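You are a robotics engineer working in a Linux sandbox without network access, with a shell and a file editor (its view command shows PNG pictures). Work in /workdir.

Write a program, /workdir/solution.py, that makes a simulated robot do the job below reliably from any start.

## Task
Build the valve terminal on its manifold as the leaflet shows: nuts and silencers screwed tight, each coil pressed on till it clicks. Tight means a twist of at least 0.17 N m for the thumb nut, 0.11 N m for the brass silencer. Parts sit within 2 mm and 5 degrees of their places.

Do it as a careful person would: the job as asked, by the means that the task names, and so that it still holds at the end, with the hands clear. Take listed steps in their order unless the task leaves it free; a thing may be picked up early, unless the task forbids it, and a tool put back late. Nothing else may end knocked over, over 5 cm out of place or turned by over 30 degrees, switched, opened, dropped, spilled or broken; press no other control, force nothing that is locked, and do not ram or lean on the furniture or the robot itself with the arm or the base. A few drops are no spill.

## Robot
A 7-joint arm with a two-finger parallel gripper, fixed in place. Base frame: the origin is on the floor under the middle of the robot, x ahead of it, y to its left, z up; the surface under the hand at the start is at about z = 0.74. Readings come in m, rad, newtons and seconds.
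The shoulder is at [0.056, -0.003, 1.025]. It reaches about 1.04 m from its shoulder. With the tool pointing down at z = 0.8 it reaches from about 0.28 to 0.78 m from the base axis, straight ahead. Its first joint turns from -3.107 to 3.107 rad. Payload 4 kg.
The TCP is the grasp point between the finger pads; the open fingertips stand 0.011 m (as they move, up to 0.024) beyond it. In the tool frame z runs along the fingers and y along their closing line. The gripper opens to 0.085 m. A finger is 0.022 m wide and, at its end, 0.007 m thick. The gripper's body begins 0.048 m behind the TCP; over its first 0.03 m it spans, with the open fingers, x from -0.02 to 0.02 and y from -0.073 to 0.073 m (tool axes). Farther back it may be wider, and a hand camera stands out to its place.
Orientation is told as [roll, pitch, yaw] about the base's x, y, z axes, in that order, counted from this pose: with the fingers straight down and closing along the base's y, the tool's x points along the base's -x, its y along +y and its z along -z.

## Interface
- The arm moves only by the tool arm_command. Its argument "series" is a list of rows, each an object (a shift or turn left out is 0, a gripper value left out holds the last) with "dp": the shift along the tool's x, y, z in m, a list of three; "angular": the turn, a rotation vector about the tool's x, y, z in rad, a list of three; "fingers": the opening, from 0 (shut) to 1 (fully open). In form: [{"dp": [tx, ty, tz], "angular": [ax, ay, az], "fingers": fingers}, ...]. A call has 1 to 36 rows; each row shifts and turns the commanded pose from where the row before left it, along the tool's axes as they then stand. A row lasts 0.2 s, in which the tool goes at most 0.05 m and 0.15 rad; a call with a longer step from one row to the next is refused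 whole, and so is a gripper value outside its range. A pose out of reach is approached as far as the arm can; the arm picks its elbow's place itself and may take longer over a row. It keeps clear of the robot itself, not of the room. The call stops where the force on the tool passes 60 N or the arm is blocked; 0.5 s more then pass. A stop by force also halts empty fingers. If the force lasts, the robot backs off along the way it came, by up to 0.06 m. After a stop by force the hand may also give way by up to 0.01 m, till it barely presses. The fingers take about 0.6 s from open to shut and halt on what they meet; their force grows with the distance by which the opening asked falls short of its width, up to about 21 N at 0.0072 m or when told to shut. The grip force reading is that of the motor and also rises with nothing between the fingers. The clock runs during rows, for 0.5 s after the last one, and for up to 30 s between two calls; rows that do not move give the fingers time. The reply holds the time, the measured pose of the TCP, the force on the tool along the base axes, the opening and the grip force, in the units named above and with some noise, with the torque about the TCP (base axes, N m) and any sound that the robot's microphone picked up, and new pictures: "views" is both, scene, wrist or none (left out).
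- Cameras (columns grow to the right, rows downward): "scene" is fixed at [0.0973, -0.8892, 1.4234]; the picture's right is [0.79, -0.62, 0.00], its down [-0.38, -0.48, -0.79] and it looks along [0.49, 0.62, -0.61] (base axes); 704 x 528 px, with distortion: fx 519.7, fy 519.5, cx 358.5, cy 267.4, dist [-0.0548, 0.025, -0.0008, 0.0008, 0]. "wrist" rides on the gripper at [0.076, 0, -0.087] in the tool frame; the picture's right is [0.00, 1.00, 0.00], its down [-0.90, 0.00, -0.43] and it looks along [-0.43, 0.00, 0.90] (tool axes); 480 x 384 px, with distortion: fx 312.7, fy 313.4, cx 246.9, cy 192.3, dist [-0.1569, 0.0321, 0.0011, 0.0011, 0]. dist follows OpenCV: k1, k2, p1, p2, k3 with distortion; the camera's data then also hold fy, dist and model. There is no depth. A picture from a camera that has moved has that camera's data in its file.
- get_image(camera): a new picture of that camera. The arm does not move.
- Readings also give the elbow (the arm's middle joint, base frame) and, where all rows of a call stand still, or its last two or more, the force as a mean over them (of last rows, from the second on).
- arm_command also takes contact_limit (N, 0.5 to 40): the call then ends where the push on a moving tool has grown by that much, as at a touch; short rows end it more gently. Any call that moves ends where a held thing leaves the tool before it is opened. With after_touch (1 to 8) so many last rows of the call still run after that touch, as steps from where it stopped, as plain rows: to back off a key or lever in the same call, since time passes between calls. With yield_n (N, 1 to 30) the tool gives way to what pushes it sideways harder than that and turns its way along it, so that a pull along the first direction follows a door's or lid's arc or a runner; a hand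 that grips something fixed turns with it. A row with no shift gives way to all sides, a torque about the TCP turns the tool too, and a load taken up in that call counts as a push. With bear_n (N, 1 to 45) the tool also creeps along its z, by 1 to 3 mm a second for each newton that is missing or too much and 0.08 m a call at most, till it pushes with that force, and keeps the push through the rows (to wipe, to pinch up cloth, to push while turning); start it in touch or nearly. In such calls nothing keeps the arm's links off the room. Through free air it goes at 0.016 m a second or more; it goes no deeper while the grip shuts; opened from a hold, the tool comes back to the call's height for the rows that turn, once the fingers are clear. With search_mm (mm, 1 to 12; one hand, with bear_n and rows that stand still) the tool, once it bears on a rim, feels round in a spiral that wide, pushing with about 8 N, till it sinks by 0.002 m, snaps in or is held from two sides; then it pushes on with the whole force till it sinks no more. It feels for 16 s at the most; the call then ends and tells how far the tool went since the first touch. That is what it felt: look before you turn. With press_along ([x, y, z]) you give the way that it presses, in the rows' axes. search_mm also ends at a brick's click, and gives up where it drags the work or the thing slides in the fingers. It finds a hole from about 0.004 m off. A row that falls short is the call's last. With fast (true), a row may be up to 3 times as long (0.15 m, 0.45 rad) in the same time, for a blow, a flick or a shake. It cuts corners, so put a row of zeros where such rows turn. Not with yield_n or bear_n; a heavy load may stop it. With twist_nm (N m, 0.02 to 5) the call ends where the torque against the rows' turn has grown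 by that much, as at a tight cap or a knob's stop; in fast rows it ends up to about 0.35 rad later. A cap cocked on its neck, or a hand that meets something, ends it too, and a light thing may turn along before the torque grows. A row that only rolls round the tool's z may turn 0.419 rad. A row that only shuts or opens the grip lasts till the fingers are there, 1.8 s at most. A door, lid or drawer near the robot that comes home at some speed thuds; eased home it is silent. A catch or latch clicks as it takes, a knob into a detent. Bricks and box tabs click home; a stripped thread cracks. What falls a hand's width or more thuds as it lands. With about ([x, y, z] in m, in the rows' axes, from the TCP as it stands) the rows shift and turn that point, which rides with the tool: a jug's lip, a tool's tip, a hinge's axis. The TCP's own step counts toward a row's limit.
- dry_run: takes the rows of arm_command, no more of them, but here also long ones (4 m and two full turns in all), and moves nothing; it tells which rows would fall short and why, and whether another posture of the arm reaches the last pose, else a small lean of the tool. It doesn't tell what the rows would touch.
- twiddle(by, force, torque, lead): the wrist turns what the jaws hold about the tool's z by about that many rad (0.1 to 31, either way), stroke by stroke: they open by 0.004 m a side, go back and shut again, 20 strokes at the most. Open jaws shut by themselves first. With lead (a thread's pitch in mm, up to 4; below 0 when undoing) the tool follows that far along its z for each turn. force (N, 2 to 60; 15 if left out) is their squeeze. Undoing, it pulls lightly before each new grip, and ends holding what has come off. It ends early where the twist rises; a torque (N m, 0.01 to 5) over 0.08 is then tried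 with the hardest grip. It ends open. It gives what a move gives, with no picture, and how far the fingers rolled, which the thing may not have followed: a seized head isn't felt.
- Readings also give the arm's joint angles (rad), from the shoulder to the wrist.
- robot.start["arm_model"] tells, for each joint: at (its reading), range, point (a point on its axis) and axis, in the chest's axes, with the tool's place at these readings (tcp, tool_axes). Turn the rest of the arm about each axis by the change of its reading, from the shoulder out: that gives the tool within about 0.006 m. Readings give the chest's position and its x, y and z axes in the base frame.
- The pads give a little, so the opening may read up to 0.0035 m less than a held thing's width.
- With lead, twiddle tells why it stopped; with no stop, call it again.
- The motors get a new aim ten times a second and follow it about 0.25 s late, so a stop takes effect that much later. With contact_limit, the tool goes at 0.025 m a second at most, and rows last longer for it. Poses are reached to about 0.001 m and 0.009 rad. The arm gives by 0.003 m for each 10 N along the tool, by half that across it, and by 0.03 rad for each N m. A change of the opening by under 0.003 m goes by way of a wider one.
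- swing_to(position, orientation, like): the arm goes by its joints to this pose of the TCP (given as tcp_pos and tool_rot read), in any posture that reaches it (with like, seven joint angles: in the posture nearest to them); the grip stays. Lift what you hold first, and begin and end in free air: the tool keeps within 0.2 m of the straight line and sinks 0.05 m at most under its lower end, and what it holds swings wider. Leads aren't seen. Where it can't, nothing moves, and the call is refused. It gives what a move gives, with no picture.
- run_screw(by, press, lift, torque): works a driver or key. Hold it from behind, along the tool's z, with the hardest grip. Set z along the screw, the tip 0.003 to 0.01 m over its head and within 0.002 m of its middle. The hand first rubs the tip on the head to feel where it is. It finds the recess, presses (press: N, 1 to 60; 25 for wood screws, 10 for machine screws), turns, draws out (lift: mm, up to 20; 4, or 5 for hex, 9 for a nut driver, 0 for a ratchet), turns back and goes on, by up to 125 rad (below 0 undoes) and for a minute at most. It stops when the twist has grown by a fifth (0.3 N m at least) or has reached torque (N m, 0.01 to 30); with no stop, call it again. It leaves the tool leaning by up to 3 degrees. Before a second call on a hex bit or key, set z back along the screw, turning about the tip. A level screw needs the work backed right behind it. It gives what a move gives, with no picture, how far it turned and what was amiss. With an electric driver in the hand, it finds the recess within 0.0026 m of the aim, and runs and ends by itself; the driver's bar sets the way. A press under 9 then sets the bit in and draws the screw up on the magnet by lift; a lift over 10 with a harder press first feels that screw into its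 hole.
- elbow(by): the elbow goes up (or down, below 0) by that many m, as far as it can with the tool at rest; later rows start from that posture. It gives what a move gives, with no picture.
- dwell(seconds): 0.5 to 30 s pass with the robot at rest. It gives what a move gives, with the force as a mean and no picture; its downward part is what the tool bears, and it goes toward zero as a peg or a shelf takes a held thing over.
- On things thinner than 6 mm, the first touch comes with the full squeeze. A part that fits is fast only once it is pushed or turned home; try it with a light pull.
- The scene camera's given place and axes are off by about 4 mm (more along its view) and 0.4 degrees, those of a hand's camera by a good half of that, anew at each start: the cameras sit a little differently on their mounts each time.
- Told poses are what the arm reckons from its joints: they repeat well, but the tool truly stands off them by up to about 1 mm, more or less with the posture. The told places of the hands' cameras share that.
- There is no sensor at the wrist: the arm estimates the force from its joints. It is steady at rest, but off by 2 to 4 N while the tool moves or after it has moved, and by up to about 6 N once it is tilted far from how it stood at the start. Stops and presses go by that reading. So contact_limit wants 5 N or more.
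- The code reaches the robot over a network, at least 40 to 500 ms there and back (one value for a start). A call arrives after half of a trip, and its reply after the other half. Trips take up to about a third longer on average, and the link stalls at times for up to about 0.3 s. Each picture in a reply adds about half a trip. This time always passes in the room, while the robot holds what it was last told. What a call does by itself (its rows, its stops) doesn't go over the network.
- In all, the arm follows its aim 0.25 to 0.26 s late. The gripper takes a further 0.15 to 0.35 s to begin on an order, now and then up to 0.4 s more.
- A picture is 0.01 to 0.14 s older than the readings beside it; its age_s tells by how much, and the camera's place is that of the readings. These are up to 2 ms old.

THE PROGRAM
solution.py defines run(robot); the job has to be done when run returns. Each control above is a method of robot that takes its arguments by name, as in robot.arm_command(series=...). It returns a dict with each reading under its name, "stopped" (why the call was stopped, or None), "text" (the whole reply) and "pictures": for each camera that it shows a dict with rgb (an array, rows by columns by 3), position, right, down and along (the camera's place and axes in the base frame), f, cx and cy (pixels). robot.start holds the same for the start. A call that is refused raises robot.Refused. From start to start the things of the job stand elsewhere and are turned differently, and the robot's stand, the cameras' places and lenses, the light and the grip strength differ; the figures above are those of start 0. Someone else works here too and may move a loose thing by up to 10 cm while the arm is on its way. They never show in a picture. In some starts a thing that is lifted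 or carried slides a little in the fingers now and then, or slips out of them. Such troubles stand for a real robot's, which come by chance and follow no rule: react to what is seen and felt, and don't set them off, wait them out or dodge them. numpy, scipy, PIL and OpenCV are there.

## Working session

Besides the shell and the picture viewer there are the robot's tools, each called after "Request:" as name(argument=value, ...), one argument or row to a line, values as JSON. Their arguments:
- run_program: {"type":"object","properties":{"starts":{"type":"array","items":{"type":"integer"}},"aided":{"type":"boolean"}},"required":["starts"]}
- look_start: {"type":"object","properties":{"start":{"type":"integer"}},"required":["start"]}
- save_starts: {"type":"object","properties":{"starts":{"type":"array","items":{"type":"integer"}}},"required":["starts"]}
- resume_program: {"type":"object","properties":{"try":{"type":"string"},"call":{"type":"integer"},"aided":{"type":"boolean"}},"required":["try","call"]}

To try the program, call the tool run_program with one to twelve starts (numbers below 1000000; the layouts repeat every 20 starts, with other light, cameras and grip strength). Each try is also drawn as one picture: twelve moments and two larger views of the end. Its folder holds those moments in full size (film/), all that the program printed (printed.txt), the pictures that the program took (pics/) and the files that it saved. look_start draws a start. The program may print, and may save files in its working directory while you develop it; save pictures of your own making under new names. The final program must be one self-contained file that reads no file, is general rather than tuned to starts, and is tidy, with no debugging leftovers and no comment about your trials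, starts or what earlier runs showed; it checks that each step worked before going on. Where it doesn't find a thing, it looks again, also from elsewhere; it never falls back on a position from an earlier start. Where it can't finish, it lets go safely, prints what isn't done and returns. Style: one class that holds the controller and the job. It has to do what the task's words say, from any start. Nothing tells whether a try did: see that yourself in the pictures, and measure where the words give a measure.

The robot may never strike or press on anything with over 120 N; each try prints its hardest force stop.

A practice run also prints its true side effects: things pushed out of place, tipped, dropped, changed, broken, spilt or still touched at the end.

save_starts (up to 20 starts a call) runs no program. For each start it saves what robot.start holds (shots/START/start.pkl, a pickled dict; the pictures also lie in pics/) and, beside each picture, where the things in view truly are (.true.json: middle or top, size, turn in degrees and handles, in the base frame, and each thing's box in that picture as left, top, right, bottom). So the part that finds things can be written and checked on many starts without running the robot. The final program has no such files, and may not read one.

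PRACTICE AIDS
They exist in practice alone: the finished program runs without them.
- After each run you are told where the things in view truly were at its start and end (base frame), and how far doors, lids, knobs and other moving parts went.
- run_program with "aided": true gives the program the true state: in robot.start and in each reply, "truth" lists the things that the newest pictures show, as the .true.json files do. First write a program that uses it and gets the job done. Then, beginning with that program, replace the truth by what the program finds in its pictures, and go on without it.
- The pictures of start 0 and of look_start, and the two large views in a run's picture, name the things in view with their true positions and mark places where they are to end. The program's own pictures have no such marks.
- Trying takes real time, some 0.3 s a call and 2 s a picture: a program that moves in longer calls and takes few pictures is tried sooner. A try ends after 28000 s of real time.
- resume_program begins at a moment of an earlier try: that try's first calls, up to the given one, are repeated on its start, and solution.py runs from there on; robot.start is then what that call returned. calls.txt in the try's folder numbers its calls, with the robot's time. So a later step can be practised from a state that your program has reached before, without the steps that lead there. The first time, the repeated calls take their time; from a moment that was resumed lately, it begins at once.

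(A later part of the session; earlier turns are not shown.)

Request:
run_program(
  starts=[20,22,23,24,27,28,29,32,33,38],
  aided=true,
)

```text
start 20: the program ran to its end; ended at 2027 s after 955 calls; force stops 0; side effects: none; picture: runs/021_start20/film.png
truly, at the start (base frame, m): seal plate middle [0.679, -0.097, 0.758], turned -90.0 degrees; seal plate middle [0.679, -0.14, 0.758], turned -90.0 degrees; seal plate middle [0.679, -0.183, 0.758], turned -90.0 degrees; seal plate middle [0.679, -0.226, 0.758], turned -90.0 degrees; seal plate middle [0.679, -0.269, 0.758], turned -90.0 degrees; blue valve middle [0.383, -0.09, 0.763], turned 145.0 degrees; red valve middle [0.398, 0.128, 0.763], turned -47.0 degrees; blanking block middle [0.447, 0.034, 0.757], turned 105.0 degrees; blue valve middle [0.767, 0.162, 0.763], turned 152.0 degrees; red valve middle [0.493, 0.113, 0.771], turned 125.0 degrees; clamp bar middle [0.595, -0.412, 0.762], turned 0.0 degrees; thumb nut middle [0.754, -0.572, 0.749], turned 130.0 degrees; thumb nut middle [0.497, -0.553, 0.757], turned -93.0 degrees; solenoid coil middle [0.786, -0.407, 0.753], turned 131.0 degrees; solenoid coil middle [0.644, -0.337, 0.753], turned -137.0 degrees; solenoid coil middle [0.33, -0.326, 0.753], turned 37.0 degrees
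truly, at the end (base frame, m): seal plate middle [0.56, -0.114, 0.776], turned -90.0 degrees; seal plate middle [0.56, -0.152, 0.776], turned -90.0 degrees; seal plate middle [0.56, -0.228, 0.776], turned -90.0 degrees; seal plate middle [0.56, -0.19, 0.776], turned -90.0 degrees; blue valve middle [0.56, -0.114, 0.801], turned -90.0 degrees; red valve middle [0.56, -0.266, 0.801], turned -90.0 degrees; blanking block middle [0.56, -0.19, 0.791], turned 90.0 degrees; blue valve middle [0.56, -0.228, 0.801], turned -90.0 degrees; red valve middle [0.56, -0.152, 0.801], turned -90.0 degrees; clamp bar middle [0.573, -0.376, 0.748], turned 2.0 degrees; thumb nut middle [0.742, -0.655, 0.749], turned 130.0 degrees; thumb nut middle [0.55, -0.3, 0.826], turned 124.0 degrees; solenoid coil middle [0.579, -0.228, 0.818], turned -97.0 degrees; solenoid coil middle [0.579, -0.114, 0.818], turned -95.0 degrees; solenoid coil middle [0.579, -0.266, 0.818], turned -176.0 degrees; solenoid coil middle [0.579, -0.152, 0.818], turned 28.0 degrees
                                                                                                                                                                                                                                                                                                                                                                                                                                                                                                                                                                                                                                                                                                                                                                                                                                                                                                                                                                                                                                                                                                                                                                                                                                                                                                                                                                                                    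                                                                                                                                                                                                                                                                                                                                                                                                                                                                                                                                                                                                                                                                                                                                                                                                                                                                                                                                                                                                                                                                                                    
['533 no clamp bar could be picked up', '602 no thumb nut could be picked up'] [] 13 drops

start 22: the program ran to its end; ended at 2430 s after 1036 calls; force stops 0; side effects: none; picture: runs/021_start22/film.png
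truly, at the start (base frame, m): seal plate middle [0.69, 0.222, 0.758], turned -92.0 degrees; seal plate middle [0.689, 0.179, 0.758], turned -92.0 degrees; seal plate middle [0.687, 0.136, 0.758], turned -92.0 degrees; seal plate middle [0.686, 0.093, 0.758], turned -92.0 degrees; seal plate middle [0.685, 0.05, 0.758], turned -92.0 degrees; blue valve middle [0.369, 0.383, 0.763], turned 143.0 degrees; red valve middle [0.712, 0.297, 0.763], turned 97.0 degrees; blanking block middle [0.505, 0.265, 0.761], turned 0.0 degrees; blue valve middle [0.437, 0.251, 0.763], turned 176.0 degrees; red valve middle [0.545, 0.532, 0.771], turned 67.0 degrees; clamp bar middle [0.595, -0.062, 0.762], turned 0.0 degrees; thumb nut middle [0.423, -0.131, 0.749], turned -4.0 degrees; thumb nut middle [0.728, -0.022, 0.749], turned 136.0 degrees; solenoid coil middle [0.385, -0.078, 0.753], turned -150.0 degrees; solenoid coil middle [0.474, -0.182, 0.761], turned 7.0 degrees; solenoid coil middle [0.616, 0.045, 0.761], turned -92.0 degrees
truly, at the end (base frame, m): seal plate middle [0.56, 0.16, 0.776], turned -90.0 degrees; seal plate middle [0.56, 0.236, 0.776], turned -91.0 degrees; seal plate middle [0.56, 0.198, 0.776], turned -89.0 degrees; seal plate middle [0.56, 0.122, 0.776], turned -90.0 degrees; seal plate middle [0.56, 0.084, 0.776], turned -90.0 degrees; blue valve middle [0.56, 0.236, 0.801], turned -90.0 degrees; red valve middle [0.56, 0.084, 0.801], turned -90.0 degrees; blanking block middle [0.56, 0.16, 0.791], turned 90.0 degrees; blue valve middle [0.56, 0.122, 0.801], turned -90.0 degrees; red valve middle [0.56, 0.198, 0.801], turned -90.0 degrees; clamp bar middle [0.551, 0.16, 0.808], turned 90.0 degrees; thumb nut middle [0.55, 0.05, 0.826], turned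 150.0 degrees; thumb nut middle [0.576, 0.04, 0.783], turned -87.0 degrees; solenoid coil middle [0.579, 0.236, 0.818], turned -135.0 degrees; solenoid coil middle [0.579, 0.122, 0.818], turned 125.0 degrees; solenoid coil middle [0.632, 0.092, 0.751], turned 177.0 degrees
                                                                                                                                                                                                                                                                                                                                                                                                                                                                                                                                                                                                                                                                                                                                                                                                                                                                                                                                                                                                                                                                                                                                                                                                                                                                                                                                                                                                                                                                                                                                                                                                                                                                                                                                                                                                                                                                                                                                                                                                                                                                                                                                                                                                             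                                                                                                                                                                                                                                                                                                
['638 no thumb nut was found', '907 no solenoid coil could be picked up'] [] 13 drops

start 23: the program ran to its end; ended at 1860 s after 982 calls; force stops 0; side effects: none; picture: runs/021_start23/film.png
truly, at the start (base frame, m): seal plate middle [0.695, 0.324, 0.758], turned -90.0 degrees; seal plate middle [0.696, 0.281, 0.758], turned -90.0 degrees; seal plate middle [0.696, 0.238, 0.758], turned -90.0 degrees; seal plate middle [0.696, 0.195, 0.758], turned -90.0 degrees; seal plate middle [0.697, 0.152, 0.758], turned -90.0 degrees; blue valve middle [0.686, 0.591, 0.763], turned -98.0 degrees; red valve middle [0.39, 0.387, 0.763], turned 157.0 degrees; blanking block middle [0.546, 0.46, 0.761], turned -171.0 degrees; blue valve middle [0.536, 0.541, 0.771], turned -165.0 degrees; red valve middle [0.438, 0.225, 0.763], turned 154.0 degrees; clamp bar middle [0.595, -0.012, 0.762], turned 0.0 degrees; thumb nut middle [0.716, -0.189, 0.752], turned -178.0 degrees; thumb nut middle [0.391, -0.114, 0.749], turned -58.0 degrees; solenoid coil middle [0.457, -0.197, 0.753], turned 0.0 degrees; solenoid coil middle [0.803, -0.125, 0.753], turned 10.0 degrees; solenoid coil middle [0.568, 0.019, 0.756], turned -47.0 degrees
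truly, at the end (base frame, m): seal plate middle [0.56, 0.134, 0.776], turned 90.0 degrees; seal plate middle [0.56, 0.286, 0.776], turned -90.0 degrees; seal plate middle [0.56, 0.248, 0.776], turned -89.0 degrees; seal plate middle [0.56, 0.211, 0.776], turned -90.0 degrees; seal plate middle [0.56, 0.172, 0.776], turned -90.0 degrees; blue valve middle [0.56, 0.172, 0.801], turned -90.0 degrees; red valve middle [0.56, 0.135, 0.801], turned -90.0 degrees; blanking block middle [0.56, 0.211, 0.791], turned -90.0 degrees; blue valve middle [0.56, 0.286, 0.801], turned -90.0 degrees; red valve middle [0.56, 0.248, 0.801], turned -89.0 degrees; clamp bar middle [0.55, 0.211, 0.808], turned 90.0 degrees; thumb nut middle [0.55, 0.32, 0.827], turned 6.0 degrees; thumb nut middle [0.55, 0.1, 0.826], turned 168.0 degrees; solenoid coil middle [0.579, 0.286, 0.818], turned 23.0 degrees; solenoid coil middle [0.579, 0.249, 0.818], turned -109.0 degrees; solenoid coil middle [0.579, 0.172, 0.818], turned -81.0 degrees
                                                                                                                                                                                                                                                                                                                                                                                                                                                                                                                                                                                                                                                                                                                                                                                                                                                                                                                                                                                                                                                                                                                                                                                                                                                                                                                                                                                                                          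                                                                                                                                                                                                                                                                                                                                                                                                                                                                                                                                                                                                                                                                                                                                                                                                                                                                                                                                                                                                                                                                                                                                                          
[] [] 14 drops

start 24: the program ran to its end; ended at 2241 s after 930 calls; force stops 0; side effects: none; picture: runs/021_start24/film.png
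truly, at the start (base frame, m): seal plate middle [0.691, 0.133, 0.758], turned -87.0 degrees; seal plate middle [0.694, 0.09, 0.758], turned -87.0 degrees; seal plate middle [0.696, 0.047, 0.758], turned -87.0 degrees; seal plate middle [0.699, 0.005, 0.758], turned -87.0 degrees; seal plate middle [0.701, -0.038, 0.758], turned -87.0 degrees; blue valve middle [0.433, 0.321, 0.763], turned -143.0 degrees; red valve middle [0.656, 0.511, 0.763], turned -107.0 degrees; blanking block middle [0.482, 0.433, 0.761], turned -102.0 degrees; blue valve middle [0.792, 0.411, 0.763], turned 84.0 degrees; red valve middle [0.686, 0.253, 0.763], turned 110.0 degrees; clamp bar middle [0.595, -0.112, 0.762], turned 0.0 degrees; thumb nut middle [0.592, -0.262, 0.757], turned -31.0 degrees; thumb nut middle [0.639, -0.196, 0.757], turned -167.0 degrees; solenoid coil middle [0.793, -0.246, 0.753], turned 75.0 degrees; solenoid coil middle [0.42, -0.269, 0.753], turned 93.0 degrees; solenoid coil middle [0.798, -0.202, 0.753], turned -118.0 degrees
truly, at the end (base frame, m): seal plate middle [0.56, 0.186, 0.776], turned -90.0 degrees; seal plate middle [0.56, 0.148, 0.776], turned -90.0 degrees; seal plate middle [0.56, 0.11, 0.776], turned -90.0 degrees; seal plate middle [0.56, 0.072, 0.776], turned 90.0 degrees; seal plate middle [0.56, 0.034, 0.776], turned 90.0 degrees; blue valve middle [0.56, 0.072, 0.801], turned -90.0 degrees; red valve middle [0.56, 0.148, 0.801], turned -90.0 degrees; blanking block middle [0.431, -0.083, 0.753], turned -45.0 degrees; blue valve middle [0.56, 0.186, 0.801], turned -90.0 degrees; red valve middle [0.56, 0.034, 0.801], turned -90.0 degrees; clamp bar middle [0.55, 0.11, 0.808], turned 90.0 degrees; thumb nut middle [0.55, 0.22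, 0.826], turned -131.0 degrees; thumb nut middle [0.55, 0.0, 0.826], turned 95.0 degrees; solenoid coil middle [0.579, 0.034, 0.818], turned 17.0 degrees; solenoid coil middle [0.579, 0.072, 0.818], turned 113.0 degrees; solenoid coil middle [0.579, 0.148, 0.818], turned -50.0 degrees
                                                                                                                                                                                                                                                                                                                                                                                                                                                                                                                                                                                                                                                                                                                                                                                                                                                                                                                                                                                                                                                                                                                                                                                                                                                                                                                                                                                                                                                                                                                                                                                                                                                                                                                                                                                                                                                                                                                                                                                                                                                                                                                                                                                                 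                                                                                                                                                                                                                                                                                                                                         
['369 no blanking block could be picked up'] [] 14 drops

start 27: the program ran to its end; ended at 939 s after 606 calls; force stops 0; side effects: none; picture: runs/021_start27/film.png
truly, at the start (base frame, m): seal plate middle [0.682, 0.371, 0.758], turned -89.0 degrees; seal plate middle [0.682, 0.328, 0.758], turned -89.0 degrees; seal plate middle [0.682, 0.285, 0.758], turned -89.0 degrees; seal plate middle [0.683, 0.242, 0.758], turned -89.0 degrees; seal plate middle [0.683, 0.199, 0.758], turned -89.0 degrees; blue valve middle [0.476, 0.654, 0.763], turned 167.0 degrees; red valve middle [0.342, 0.542, 0.763], turned -72.0 degrees; blanking block middle [0.776, 0.532, 0.753], turned 154.0 degrees; blue valve middle [0.722, 0.455, 0.763], turned -1.0 degrees; red valve middle [0.484, 0.365, 0.768], turned 121.0 degrees; clamp bar middle [0.595, 0.038, 0.762], turned 0.0 degrees; thumb nut middle [0.398, 0.107, 0.749], turned 119.0 degrees; thumb nut middle [0.757, -0.141, 0.749], turned -129.0 degrees; solenoid coil middle [0.428, 0.227, 0.753], turned 26.0 degrees; solenoid coil middle [0.363, -0.04, 0.753], turned 52.0 degrees; solenoid coil middle [0.714, 0.139, 0.753], turned -67.0 degrees
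truly, at the end (base frame, m): seal plate middle [0.56, 0.336, 0.776], turned 90.0 degrees; seal plate middle [0.56, 0.184, 0.776], turned 90.0 degrees; seal plate middle [0.56, 0.298, 0.776], turned -90.0 degrees; seal plate middle [0.56, 0.26, 0.776], turned -90.0 degrees; blue valve middle [0.56, 0.222, 0.801], turned -90.0 degrees; red valve middle [0.56, 0.185, 0.801], turned -90.0 degrees; blanking block middle [0.56, 0.26, 0.791], turned 90.0 degrees; blue valve middle [0.56, 0.336, 0.801], turned -90.0 degrees; red valve middle [0.56, 0.299, 0.801], turned -90.0 degrees; clamp bar middle [0.55, 0.261, 0.808], turned 90.0 degrees; thumb nut middle [0.55, 0.15, 0.826], turned -47.0 degrees; thumb nut middle [0.55, 0.37, 0.827], turned 86.0 degrees; solenoid coil middle [0.579, 0.336, 0.818], turned -22.0 degrees; solenoid coil middle [0.579, 0.222, 0.818], turned 59.0 degrees; solenoid coil middle [0.579, 0.299, 0.818], turned -7.0 degrees; solenoid coil middle [0.579, 0.185, 0.818], turned 140.0 degrees
                                                                                                                                                                                                                                                                                                                                                                                                                                                                                                                                                                                                                                                                                                                                                                                                                                                                                                                                                                                                                                                                                                                                                                                                                                                                                                                                                                                                                          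                                                                                                                                                                                                                                                                                                                                                                                                                                                                                                                                                                                                                                                                                                                                                                                                                                                                                                                                                                                                                                                                                                                                                           
[] [] 7 drops

start 28: the program ran to its end; ended at 1455 s after 894 calls; force stops 0; side effects: vt silencer0 on the floor; picture: runs/021_start28/film.png
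truly, at the start (base frame, m): seal plate middle [0.692, 0.288, 0.758], turned -94.0 degrees; seal plate middle [0.689, 0.246, 0.758], turned -94.0 degrees; seal plate middle [0.686, 0.203, 0.758], turned -94.0 degrees; seal plate middle [0.683, 0.16, 0.758], turned -94.0 degrees; seal plate middle [0.68, 0.117, 0.758], turned -94.0 degrees; blue valve middle [0.468, 0.561, 0.771], turned -35.0 degrees; red valve middle [0.662, 0.39, 0.763], turned 88.0 degrees; blanking block middle [0.379, 0.327, 0.753], turned 15.0 degrees; blue valve middle [0.548, 0.517, 0.771], turned 19.0 degrees; red valve middle [0.761, 0.538, 0.763], turned -102.0 degrees; clamp bar middle [0.595, -0.012, 0.762], turned 0.0 degrees; thumb nut middle [0.704, 0.049, 0.749], turned -67.0 degrees; thumb nut middle [0.384, 0.176, 0.749], turned -49.0 degrees; solenoid coil middle [0.774, -0.124, 0.753], turned 55.0 degrees; solenoid coil middle [0.486, -0.139, 0.761], turned 19.0 degrees; solenoid coil middle [0.809, -0.062, 0.753], turned 40.0 degrees
truly, at the end (base frame, m): seal plate middle [0.56, 0.134, 0.776], turned -90.0 degrees; seal plate middle [0.56, 0.286, 0.776], turned -90.0 degrees; seal plate middle [0.56, 0.248, 0.776], turned -90.0 degrees; seal plate middle [0.56, 0.21, 0.776], turned -90.0 degrees; seal plate middle [0.56, 0.172, 0.776], turned -90.0 degrees; blue valve middle [0.56, 0.172, 0.801], turned -90.0 degrees; red valve middle [0.56, 0.248, 0.801], turned -90.0 degrees; blanking block middle [0.56, 0.21, 0.791], turned 90.0 degrees; blue valve middle [0.56, 0.286, 0.801], turned -90.0 degrees; red valve middle [0.56, 0.134, 0.801], turned -90.0 degrees; clamp bar middle [0.55, 0.21, 0.808], turned -90.0 degrees; thumb nut middle [0.55, 0.1, 0.826], turned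 137.0 degrees; thumb nut middle [0.55, 0.32, 0.826], turned 155.0 degrees; solenoid coil middle [0.579, 0.172, 0.818], turned -28.0 degrees; solenoid coil middle [0.579, 0.248, 0.818], turned 95.0 degrees; solenoid coil middle [0.579, 0.134, 0.818], turned -97.0 degrees
                                                                                                                                                                                                                                                                                                                                                                                                                                                                                                                                                                                                                                                                                                                                                                                                                                                                                                                                                                                                                                                                                                                                                                                                                                                                                                                                                                                                                                                                                                                                                                                                                                                                                                                                                                                                                                                                                                                                                                                                                                                                                                                                                                                                                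                                                                                                                                                                                                                                                                                                                                   
['892 no brass silencer was found'] [] 14 drops

start 29: the program ran to its end; ended at 2413 s after 1107 calls; force stops 0; side effects: none; picture: runs/021_start29/film.png
truly, at the start (base frame, m): seal plate middle [0.55, -0.486, 0.758], turned -134.0 degrees; seal plate middle [0.52, -0.517, 0.758], turned -134.0 degrees; seal plate middle [0.49, -0.548, 0.758], turned -134.0 degrees; seal plate middle [0.46, -0.578, 0.758], turned -134.0 degrees; seal plate middle [0.43, -0.609, 0.758], turned -134.0 degrees; blue valve middle [0.593, -0.118, 0.763], turned 115.0 degrees; red valve middle [0.634, -0.437, 0.763], turned -10.0 degrees; blanking block middle [0.767, -0.447, 0.753], turned 15.0 degrees; blue valve middle [0.723, -0.191, 0.763], turned -99.0 degrees; red valve middle [0.547, -0.256, 0.771], turned 140.0 degrees; clamp bar middle [0.271, -0.641, 0.762], turned -45.0 degrees; thumb nut middle [0.026, -0.563, 0.749], turned 51.0 degrees; thumb nut middle [0.118, -0.766, 0.749], turned -132.0 degrees; solenoid coil middle [-0.039, -0.636, 0.753], turned 106.0 degrees; solenoid coil middle [0.232, -0.798, 0.761], turned 20.0 degrees; solenoid coil middle [0.288, -0.398, 0.753], turned -15.0 degrees
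truly, at the end (base frame, m): seal plate middle [0.457, -0.406, 0.776], turned -135.0 degrees; seal plate middle [0.43, -0.433, 0.776], turned -136.0 degrees; seal plate middle [0.376, -0.487, 0.776], turned -135.0 degrees; seal plate middle [0.403, -0.46, 0.776], turned -135.0 degrees; seal plate middle [0.35, -0.513, 0.776], turned -135.0 degrees; blue valve middle [0.376, -0.487, 0.801], turned -135.0 degrees; red valve middle [0.43, -0.433, 0.801], turned -136.0 degrees; blanking block middle [0.403, -0.46, 0.791], turned 45.0 degrees; blue valve middle [0.457, -0.406, 0.801], turned -135.0 degrees; red valve middle [0.349, -0.514, 0.801], turned -135.0 degrees; clamp bar middle [0.399, -0.456, 0.816], turned -138.0 degrees; thumb nut middle [0.318, -0.53, 0.826], turned -87.0 degrees; solenoid coil middle [0.389, -0.5, 0.818], turned 167.0 degrees; solenoid coil middle [0.443, -0.446, 0.818], turned -49.0 degrees; solenoid coil middle [0.363, -0.527, 0.818], turned 176.0 degrees; brass silencer middle [0.193, -0.044, 0.056], turned 31.0 degrees
                                                                                                                                                                                                                                                                                                                                                                                                                                                                                                                                                                                                                                                                                                                                                                                                                                                                                                                                                                                                                                                                                                                                                                                                                                                                                                                                                                                 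                                                                                                                                                                                                                                                                                                                                                                                                                                                                                                                                                                                                                                                                                                                                                                                                                                                                                                                                                                                                                                                                                                                                   
['645 no thumb nut was found', '1105 no brass silencer was found'] [] 12 drops

start 32: the program ran to its end; ended at 1724 s after 937 calls; force stops 0; side effects: none; picture: runs/021_start32/film.png
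truly, at the start (base frame, m): seal plate middle [0.687, 0.28, 0.758], turned -89.0 degrees; seal plate middle [0.688, 0.237, 0.758], turned -89.0 degrees; seal plate middle [0.688, 0.194, 0.758], turned -89.0 degrees; seal plate middle [0.689, 0.151, 0.758], turned -89.0 degrees; seal plate middle [0.69, 0.108, 0.758], turned -89.0 degrees; blue valve middle [0.586, 0.623, 0.763], turned 124.0 degrees; red valve middle [0.459, 0.318, 0.763], turned -141.0 degrees; blanking block middle [0.681, 0.359, 0.753], turned 133.0 degrees; blue valve middle [0.634, 0.485, 0.771], turned -151.0 degrees; red valve middle [0.529, 0.415, 0.771], turned -121.0 degrees; clamp bar middle [0.595, -0.012, 0.762], turned 0.0 degrees; thumb nut middle [0.503, -0.053, 0.757], turned -38.0 degrees; thumb nut middle [0.335, 0.01, 0.749], turned -144.0 degrees; solenoid coil middle [0.765, -0.201, 0.753], turned -101.0 degrees; solenoid coil middle [0.473, -0.149, 0.761], turned -86.0 degrees; solenoid coil middle [0.661, 0.051, 0.753], turned 42.0 degrees
truly, at the end (base frame, m): seal plate middle [0.56, 0.286, 0.776], turned -89.0 degrees; seal plate middle [0.635, 0.222, 0.757], turned 67.0 degrees; seal plate middle [0.56, 0.248, 0.776], turned -90.0 degrees; seal plate middle [0.56, 0.21, 0.776], turned -90.0 degrees; seal plate middle [0.56, 0.172, 0.776], turned -90.0 degrees; blue valve middle [0.56, 0.172, 0.801], turned -90.0 degrees; red valve middle [0.56, 0.134, 0.799], turned -90.0 degrees; blanking block middle [0.56, 0.21, 0.791], turned 90.0 degrees; blue valve middle [0.56, 0.286, 0.801], turned -90.0 degrees; red valve middle [0.56, 0.248, 0.801], turned -90.0 degrees; clamp bar middle [0.551, 0.21, 0.808], turned 90.0 degrees; thumb nut middle [0.55, 0.32, 0.826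], turned -112.0 degrees; thumb nut middle [0.55, 0.1, 0.826], turned 59.0 degrees; solenoid coil middle [0.579, 0.134, 0.816], turned 1.0 degrees; solenoid coil middle [0.579, 0.248, 0.818], turned -7.0 degrees; solenoid coil middle [0.579, 0.286, 0.818], turned 31.0 degrees
                                                                                                                                                                                                                                                                                                                                                                                                                                                                                                                                                                                                                                                                                                                                                                                                                                                                                                                                                                                                                                                                                                                                                                                                                                                                                                                                                                                                                                                                                                                                                                                                                                                                                                                                                                                                                                                                                                                                                                                                                                                                                                                                                                                                           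                                                                                                                                                                                                                                                                                                                                            
['232 no seal plate was found'] [] 12 drops

start 33: the program ran to its end; ended at 16594 s after 10165 calls; force stops 0; side effects: tr bumper tipped; tr bumper was pushed out of place; picture: runs/021_start33/film.png
truly, at the start (base frame, m): seal plate middle [0.733, 0.196, 0.758], turned -90.0 degrees; seal plate middle [0.733, 0.153, 0.758], turned -90.0 degrees; seal plate middle [0.733, 0.11, 0.758], turned -90.0 degrees; seal plate middle [0.733, 0.067, 0.758], turned -90.0 degrees; seal plate middle [0.733, 0.024, 0.758], turned -90.0 degrees; blue valve middle [0.593, 0.328, 0.771], turned 100.0 degrees; red valve middle [0.441, 0.091, 0.763], turned -41.0 degrees; blanking block middle [0.825, 0.361, 0.753], turned 108.0 degrees; blue valve middle [0.46, 0.223, 0.763], turned -97.0 degrees; red valve middle [0.592, 0.424, 0.771], turned 23.0 degrees; clamp bar middle [0.645, -0.112, 0.762], turned 0.0 degrees; thumb nut middle [0.576, -0.309, 0.749], turned -164.0 degrees; thumb nut middle [0.685, -0.309, 0.749], turned -63.0 degrees; solenoid coil middle [0.411, -0.189, 0.753], turned 114.0 degrees; solenoid coil middle [0.554, 0.059, 0.761], turned 146.0 degrees; solenoid coil middle [0.651, -0.15, 0.761], turned -13.0 degrees
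truly, at the end (base frame, m): seal plate middle [0.761, 0.273, 0.742], turned 89.0 degrees; seal plate middle [0.648, 0.409, 0.75], turned -56.0 degrees; seal plate middle [0.781, 0.107, 0.748], turned -85.0 degrees; seal plate middle [0.741, -0.257, 0.75], turned 71.0 degrees; seal plate middle [0.658, 0.396, 0.753], turned 124.0 degrees; blue valve middle [0.693, 0.295, 0.751], turned 180.0 degrees; red valve middle [0.842, -0.177, 0.763], turned 168.0 degrees; blanking block middle [0.834, 0.364, 0.753], turned 107.0 degrees; blue valve middle [0.846, -0.017, 0.763], turned -1.0 degrees; red valve middle [0.821, 0.365, 0.789], turned -66.0 degrees; clamp bar middle [0.644, -0.082, 0.758], turned -13.0 degrees; thumb nut middle [0.576, -0.309, 0.749], turned -164.0 degrees; thumb nut middle [0.722, -0.173, 0.757], turned -60.0 degrees; solenoid coil middle [0.843, 0.305, 0.753], turned 175.0 degrees; solenoid coil middle [0.825, 0.186, 0.751], turned 59.0 degrees; solenoid coil middle [0.782, 0.466, 0.753], turned 24.0 degrees
                                                                                                                                                                                                                                                                                                                                                                                                                                                                                                                                                                                                                                                                                                                                                                                                                                                                                                                                                                                                                                                                                                                                                                                                                                                                                                                                                                                                      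                                                                                                                                                                                                                                                                                                                          
['1060 no seal plate would go onto its seat', '1939 no seal plate would go onto its seat', '3890 no seal plate would go onto its seat', '4048 no seal plate could be picked up', '4980 no seal plate would go onto its seat', '6532 no blue valve would go onto its seat', '6867 no red valve could be picked up', '7004 no blanking block could be picked up', '7097 no blue valve was found', '7924 no red valve would go onto its seat', '8033 no clamp bar could be picked up', '8184 no thumb nut could be picked up', '8611 no thumb nut would go onto its seat', '8976 no solenoid coil would go onto its seat', '9264 no solenoid coil could be picked up', '9464 no solenoid coil could be picked up', '9707 no solenoid coil could be picked up', '9942 no brass silencer could be picked up', '10163 no brass silencer could be picked up'] [] 15 drops

start 38: the program ran to its end; ended at 1786 s after 927 calls; force stops 0; side effects: none; picture: runs/021_start38/film.png
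truly, at the start (base frame, m): seal plate middle [0.688, -0.093, 0.758], turned -92.0 degrees; seal plate middle [0.686, -0.136, 0.758], turned -92.0 degrees; seal plate middle [0.685, -0.179, 0.758], turned -92.0 degrees; seal plate middle [0.683, -0.222, 0.758], turned -92.0 degrees; seal plate middle [0.682, -0.265, 0.758], turned -92.0 degrees; blue valve middle [0.42, 0.017, 0.763], turned -146.0 degrees; red valve middle [0.522, 0.146, 0.771], turned -2.0 degrees; blanking block middle [0.541, 0.246, 0.753], turned 138.0 degrees; blue valve middle [0.71, 0.025, 0.763], turned -169.0 degrees; red valve middle [0.726, 0.174, 0.763], turned -45.0 degrees; clamp bar middle [0.595, -0.412, 0.762], turned 0.0 degrees; thumb nut middle [0.386, -0.39, 0.749], turned -152.0 degrees; thumb nut middle [0.414, -0.217, 0.749], turned -45.0 degrees; solenoid coil middle [0.51, -0.291, 0.761], turned 167.0 degrees; solenoid coil middle [0.685, -0.352, 0.753], turned -83.0 degrees; solenoid coil middle [0.611, -0.326, 0.761], turned 56.0 degrees
truly, at the end (base frame, m): seal plate middle [0.56, -0.114, 0.776], turned -91.0 degrees; seal plate middle [0.56, -0.228, 0.776], turned -90.0 degrees; seal plate middle [0.56, -0.152, 0.776], turned 90.0 degrees; seal plate middle [0.56, -0.19, 0.776], turned -90.0 degrees; blue valve middle [0.56, -0.114, 0.801], turned -91.0 degrees; red valve middle [0.56, -0.152, 0.801], turned -90.0 degrees; blanking block middle [0.56, -0.19, 0.791], turned 90.0 degrees; blue valve middle [0.56, -0.228, 0.801], turned -90.0 degrees; red valve middle [0.56, -0.265, 0.799], turned -90.0 degrees; clamp bar middle [0.551, -0.19, 0.808], turned -90.0 degrees; thumb nut middle [0.55, -0.3, 0.826], turned 70.0 degrees; thumb nut middle [0.55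, -0.08, 0.826], turned -139.0 degrees; solenoid coil middle [0.579, -0.114, 0.818], turned 160.0 degrees; solenoid coil middle [0.65, -0.225, 0.759], turned 161.0 degrees; solenoid coil middle [0.579, -0.152, 0.818], turned -2.0 degrees; solenoid coil middle [0.579, -0.228, 0.818], turned -78.0 degrees
                                                                                                                                                                                                                                                                                                                                                                                                                                                                                                                                                                                                                                                                                                                                                                                                                                                                                                                                                                                                                                                                                                                                                                                                                                                                                                                                                                                                                                                                                                                                                                                                                                                                                                                                                                                                                                                                                                                                                                                                                                                                                                                                                                               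                                                                                                                                                                                                                                                                                                                             
['302 no seal plate could be picked up', '818 no solenoid coil was found'] [] 12 drops
```

```bash
cd /workdir; ls; ls runs | tail -20; wc -l src/*.py
```

```text
dev
pics
runs
shots
solution.py
src
start0
020_start11
020_start12
020_start13
020_start14
020_start15
020_start17
020_start18
020_start19
020_start4
020_start7
021_start20
021_start22
021_start23
021_start24
021_start27
021_start28
021_start29
021_start32
021_start33
021_start38
  452 src/1_head.py
  399 src/2_arm.py
  425 src/3_parts.py
  305 src/4_hand.py
  221 src/5_job.py
 1802 total
```

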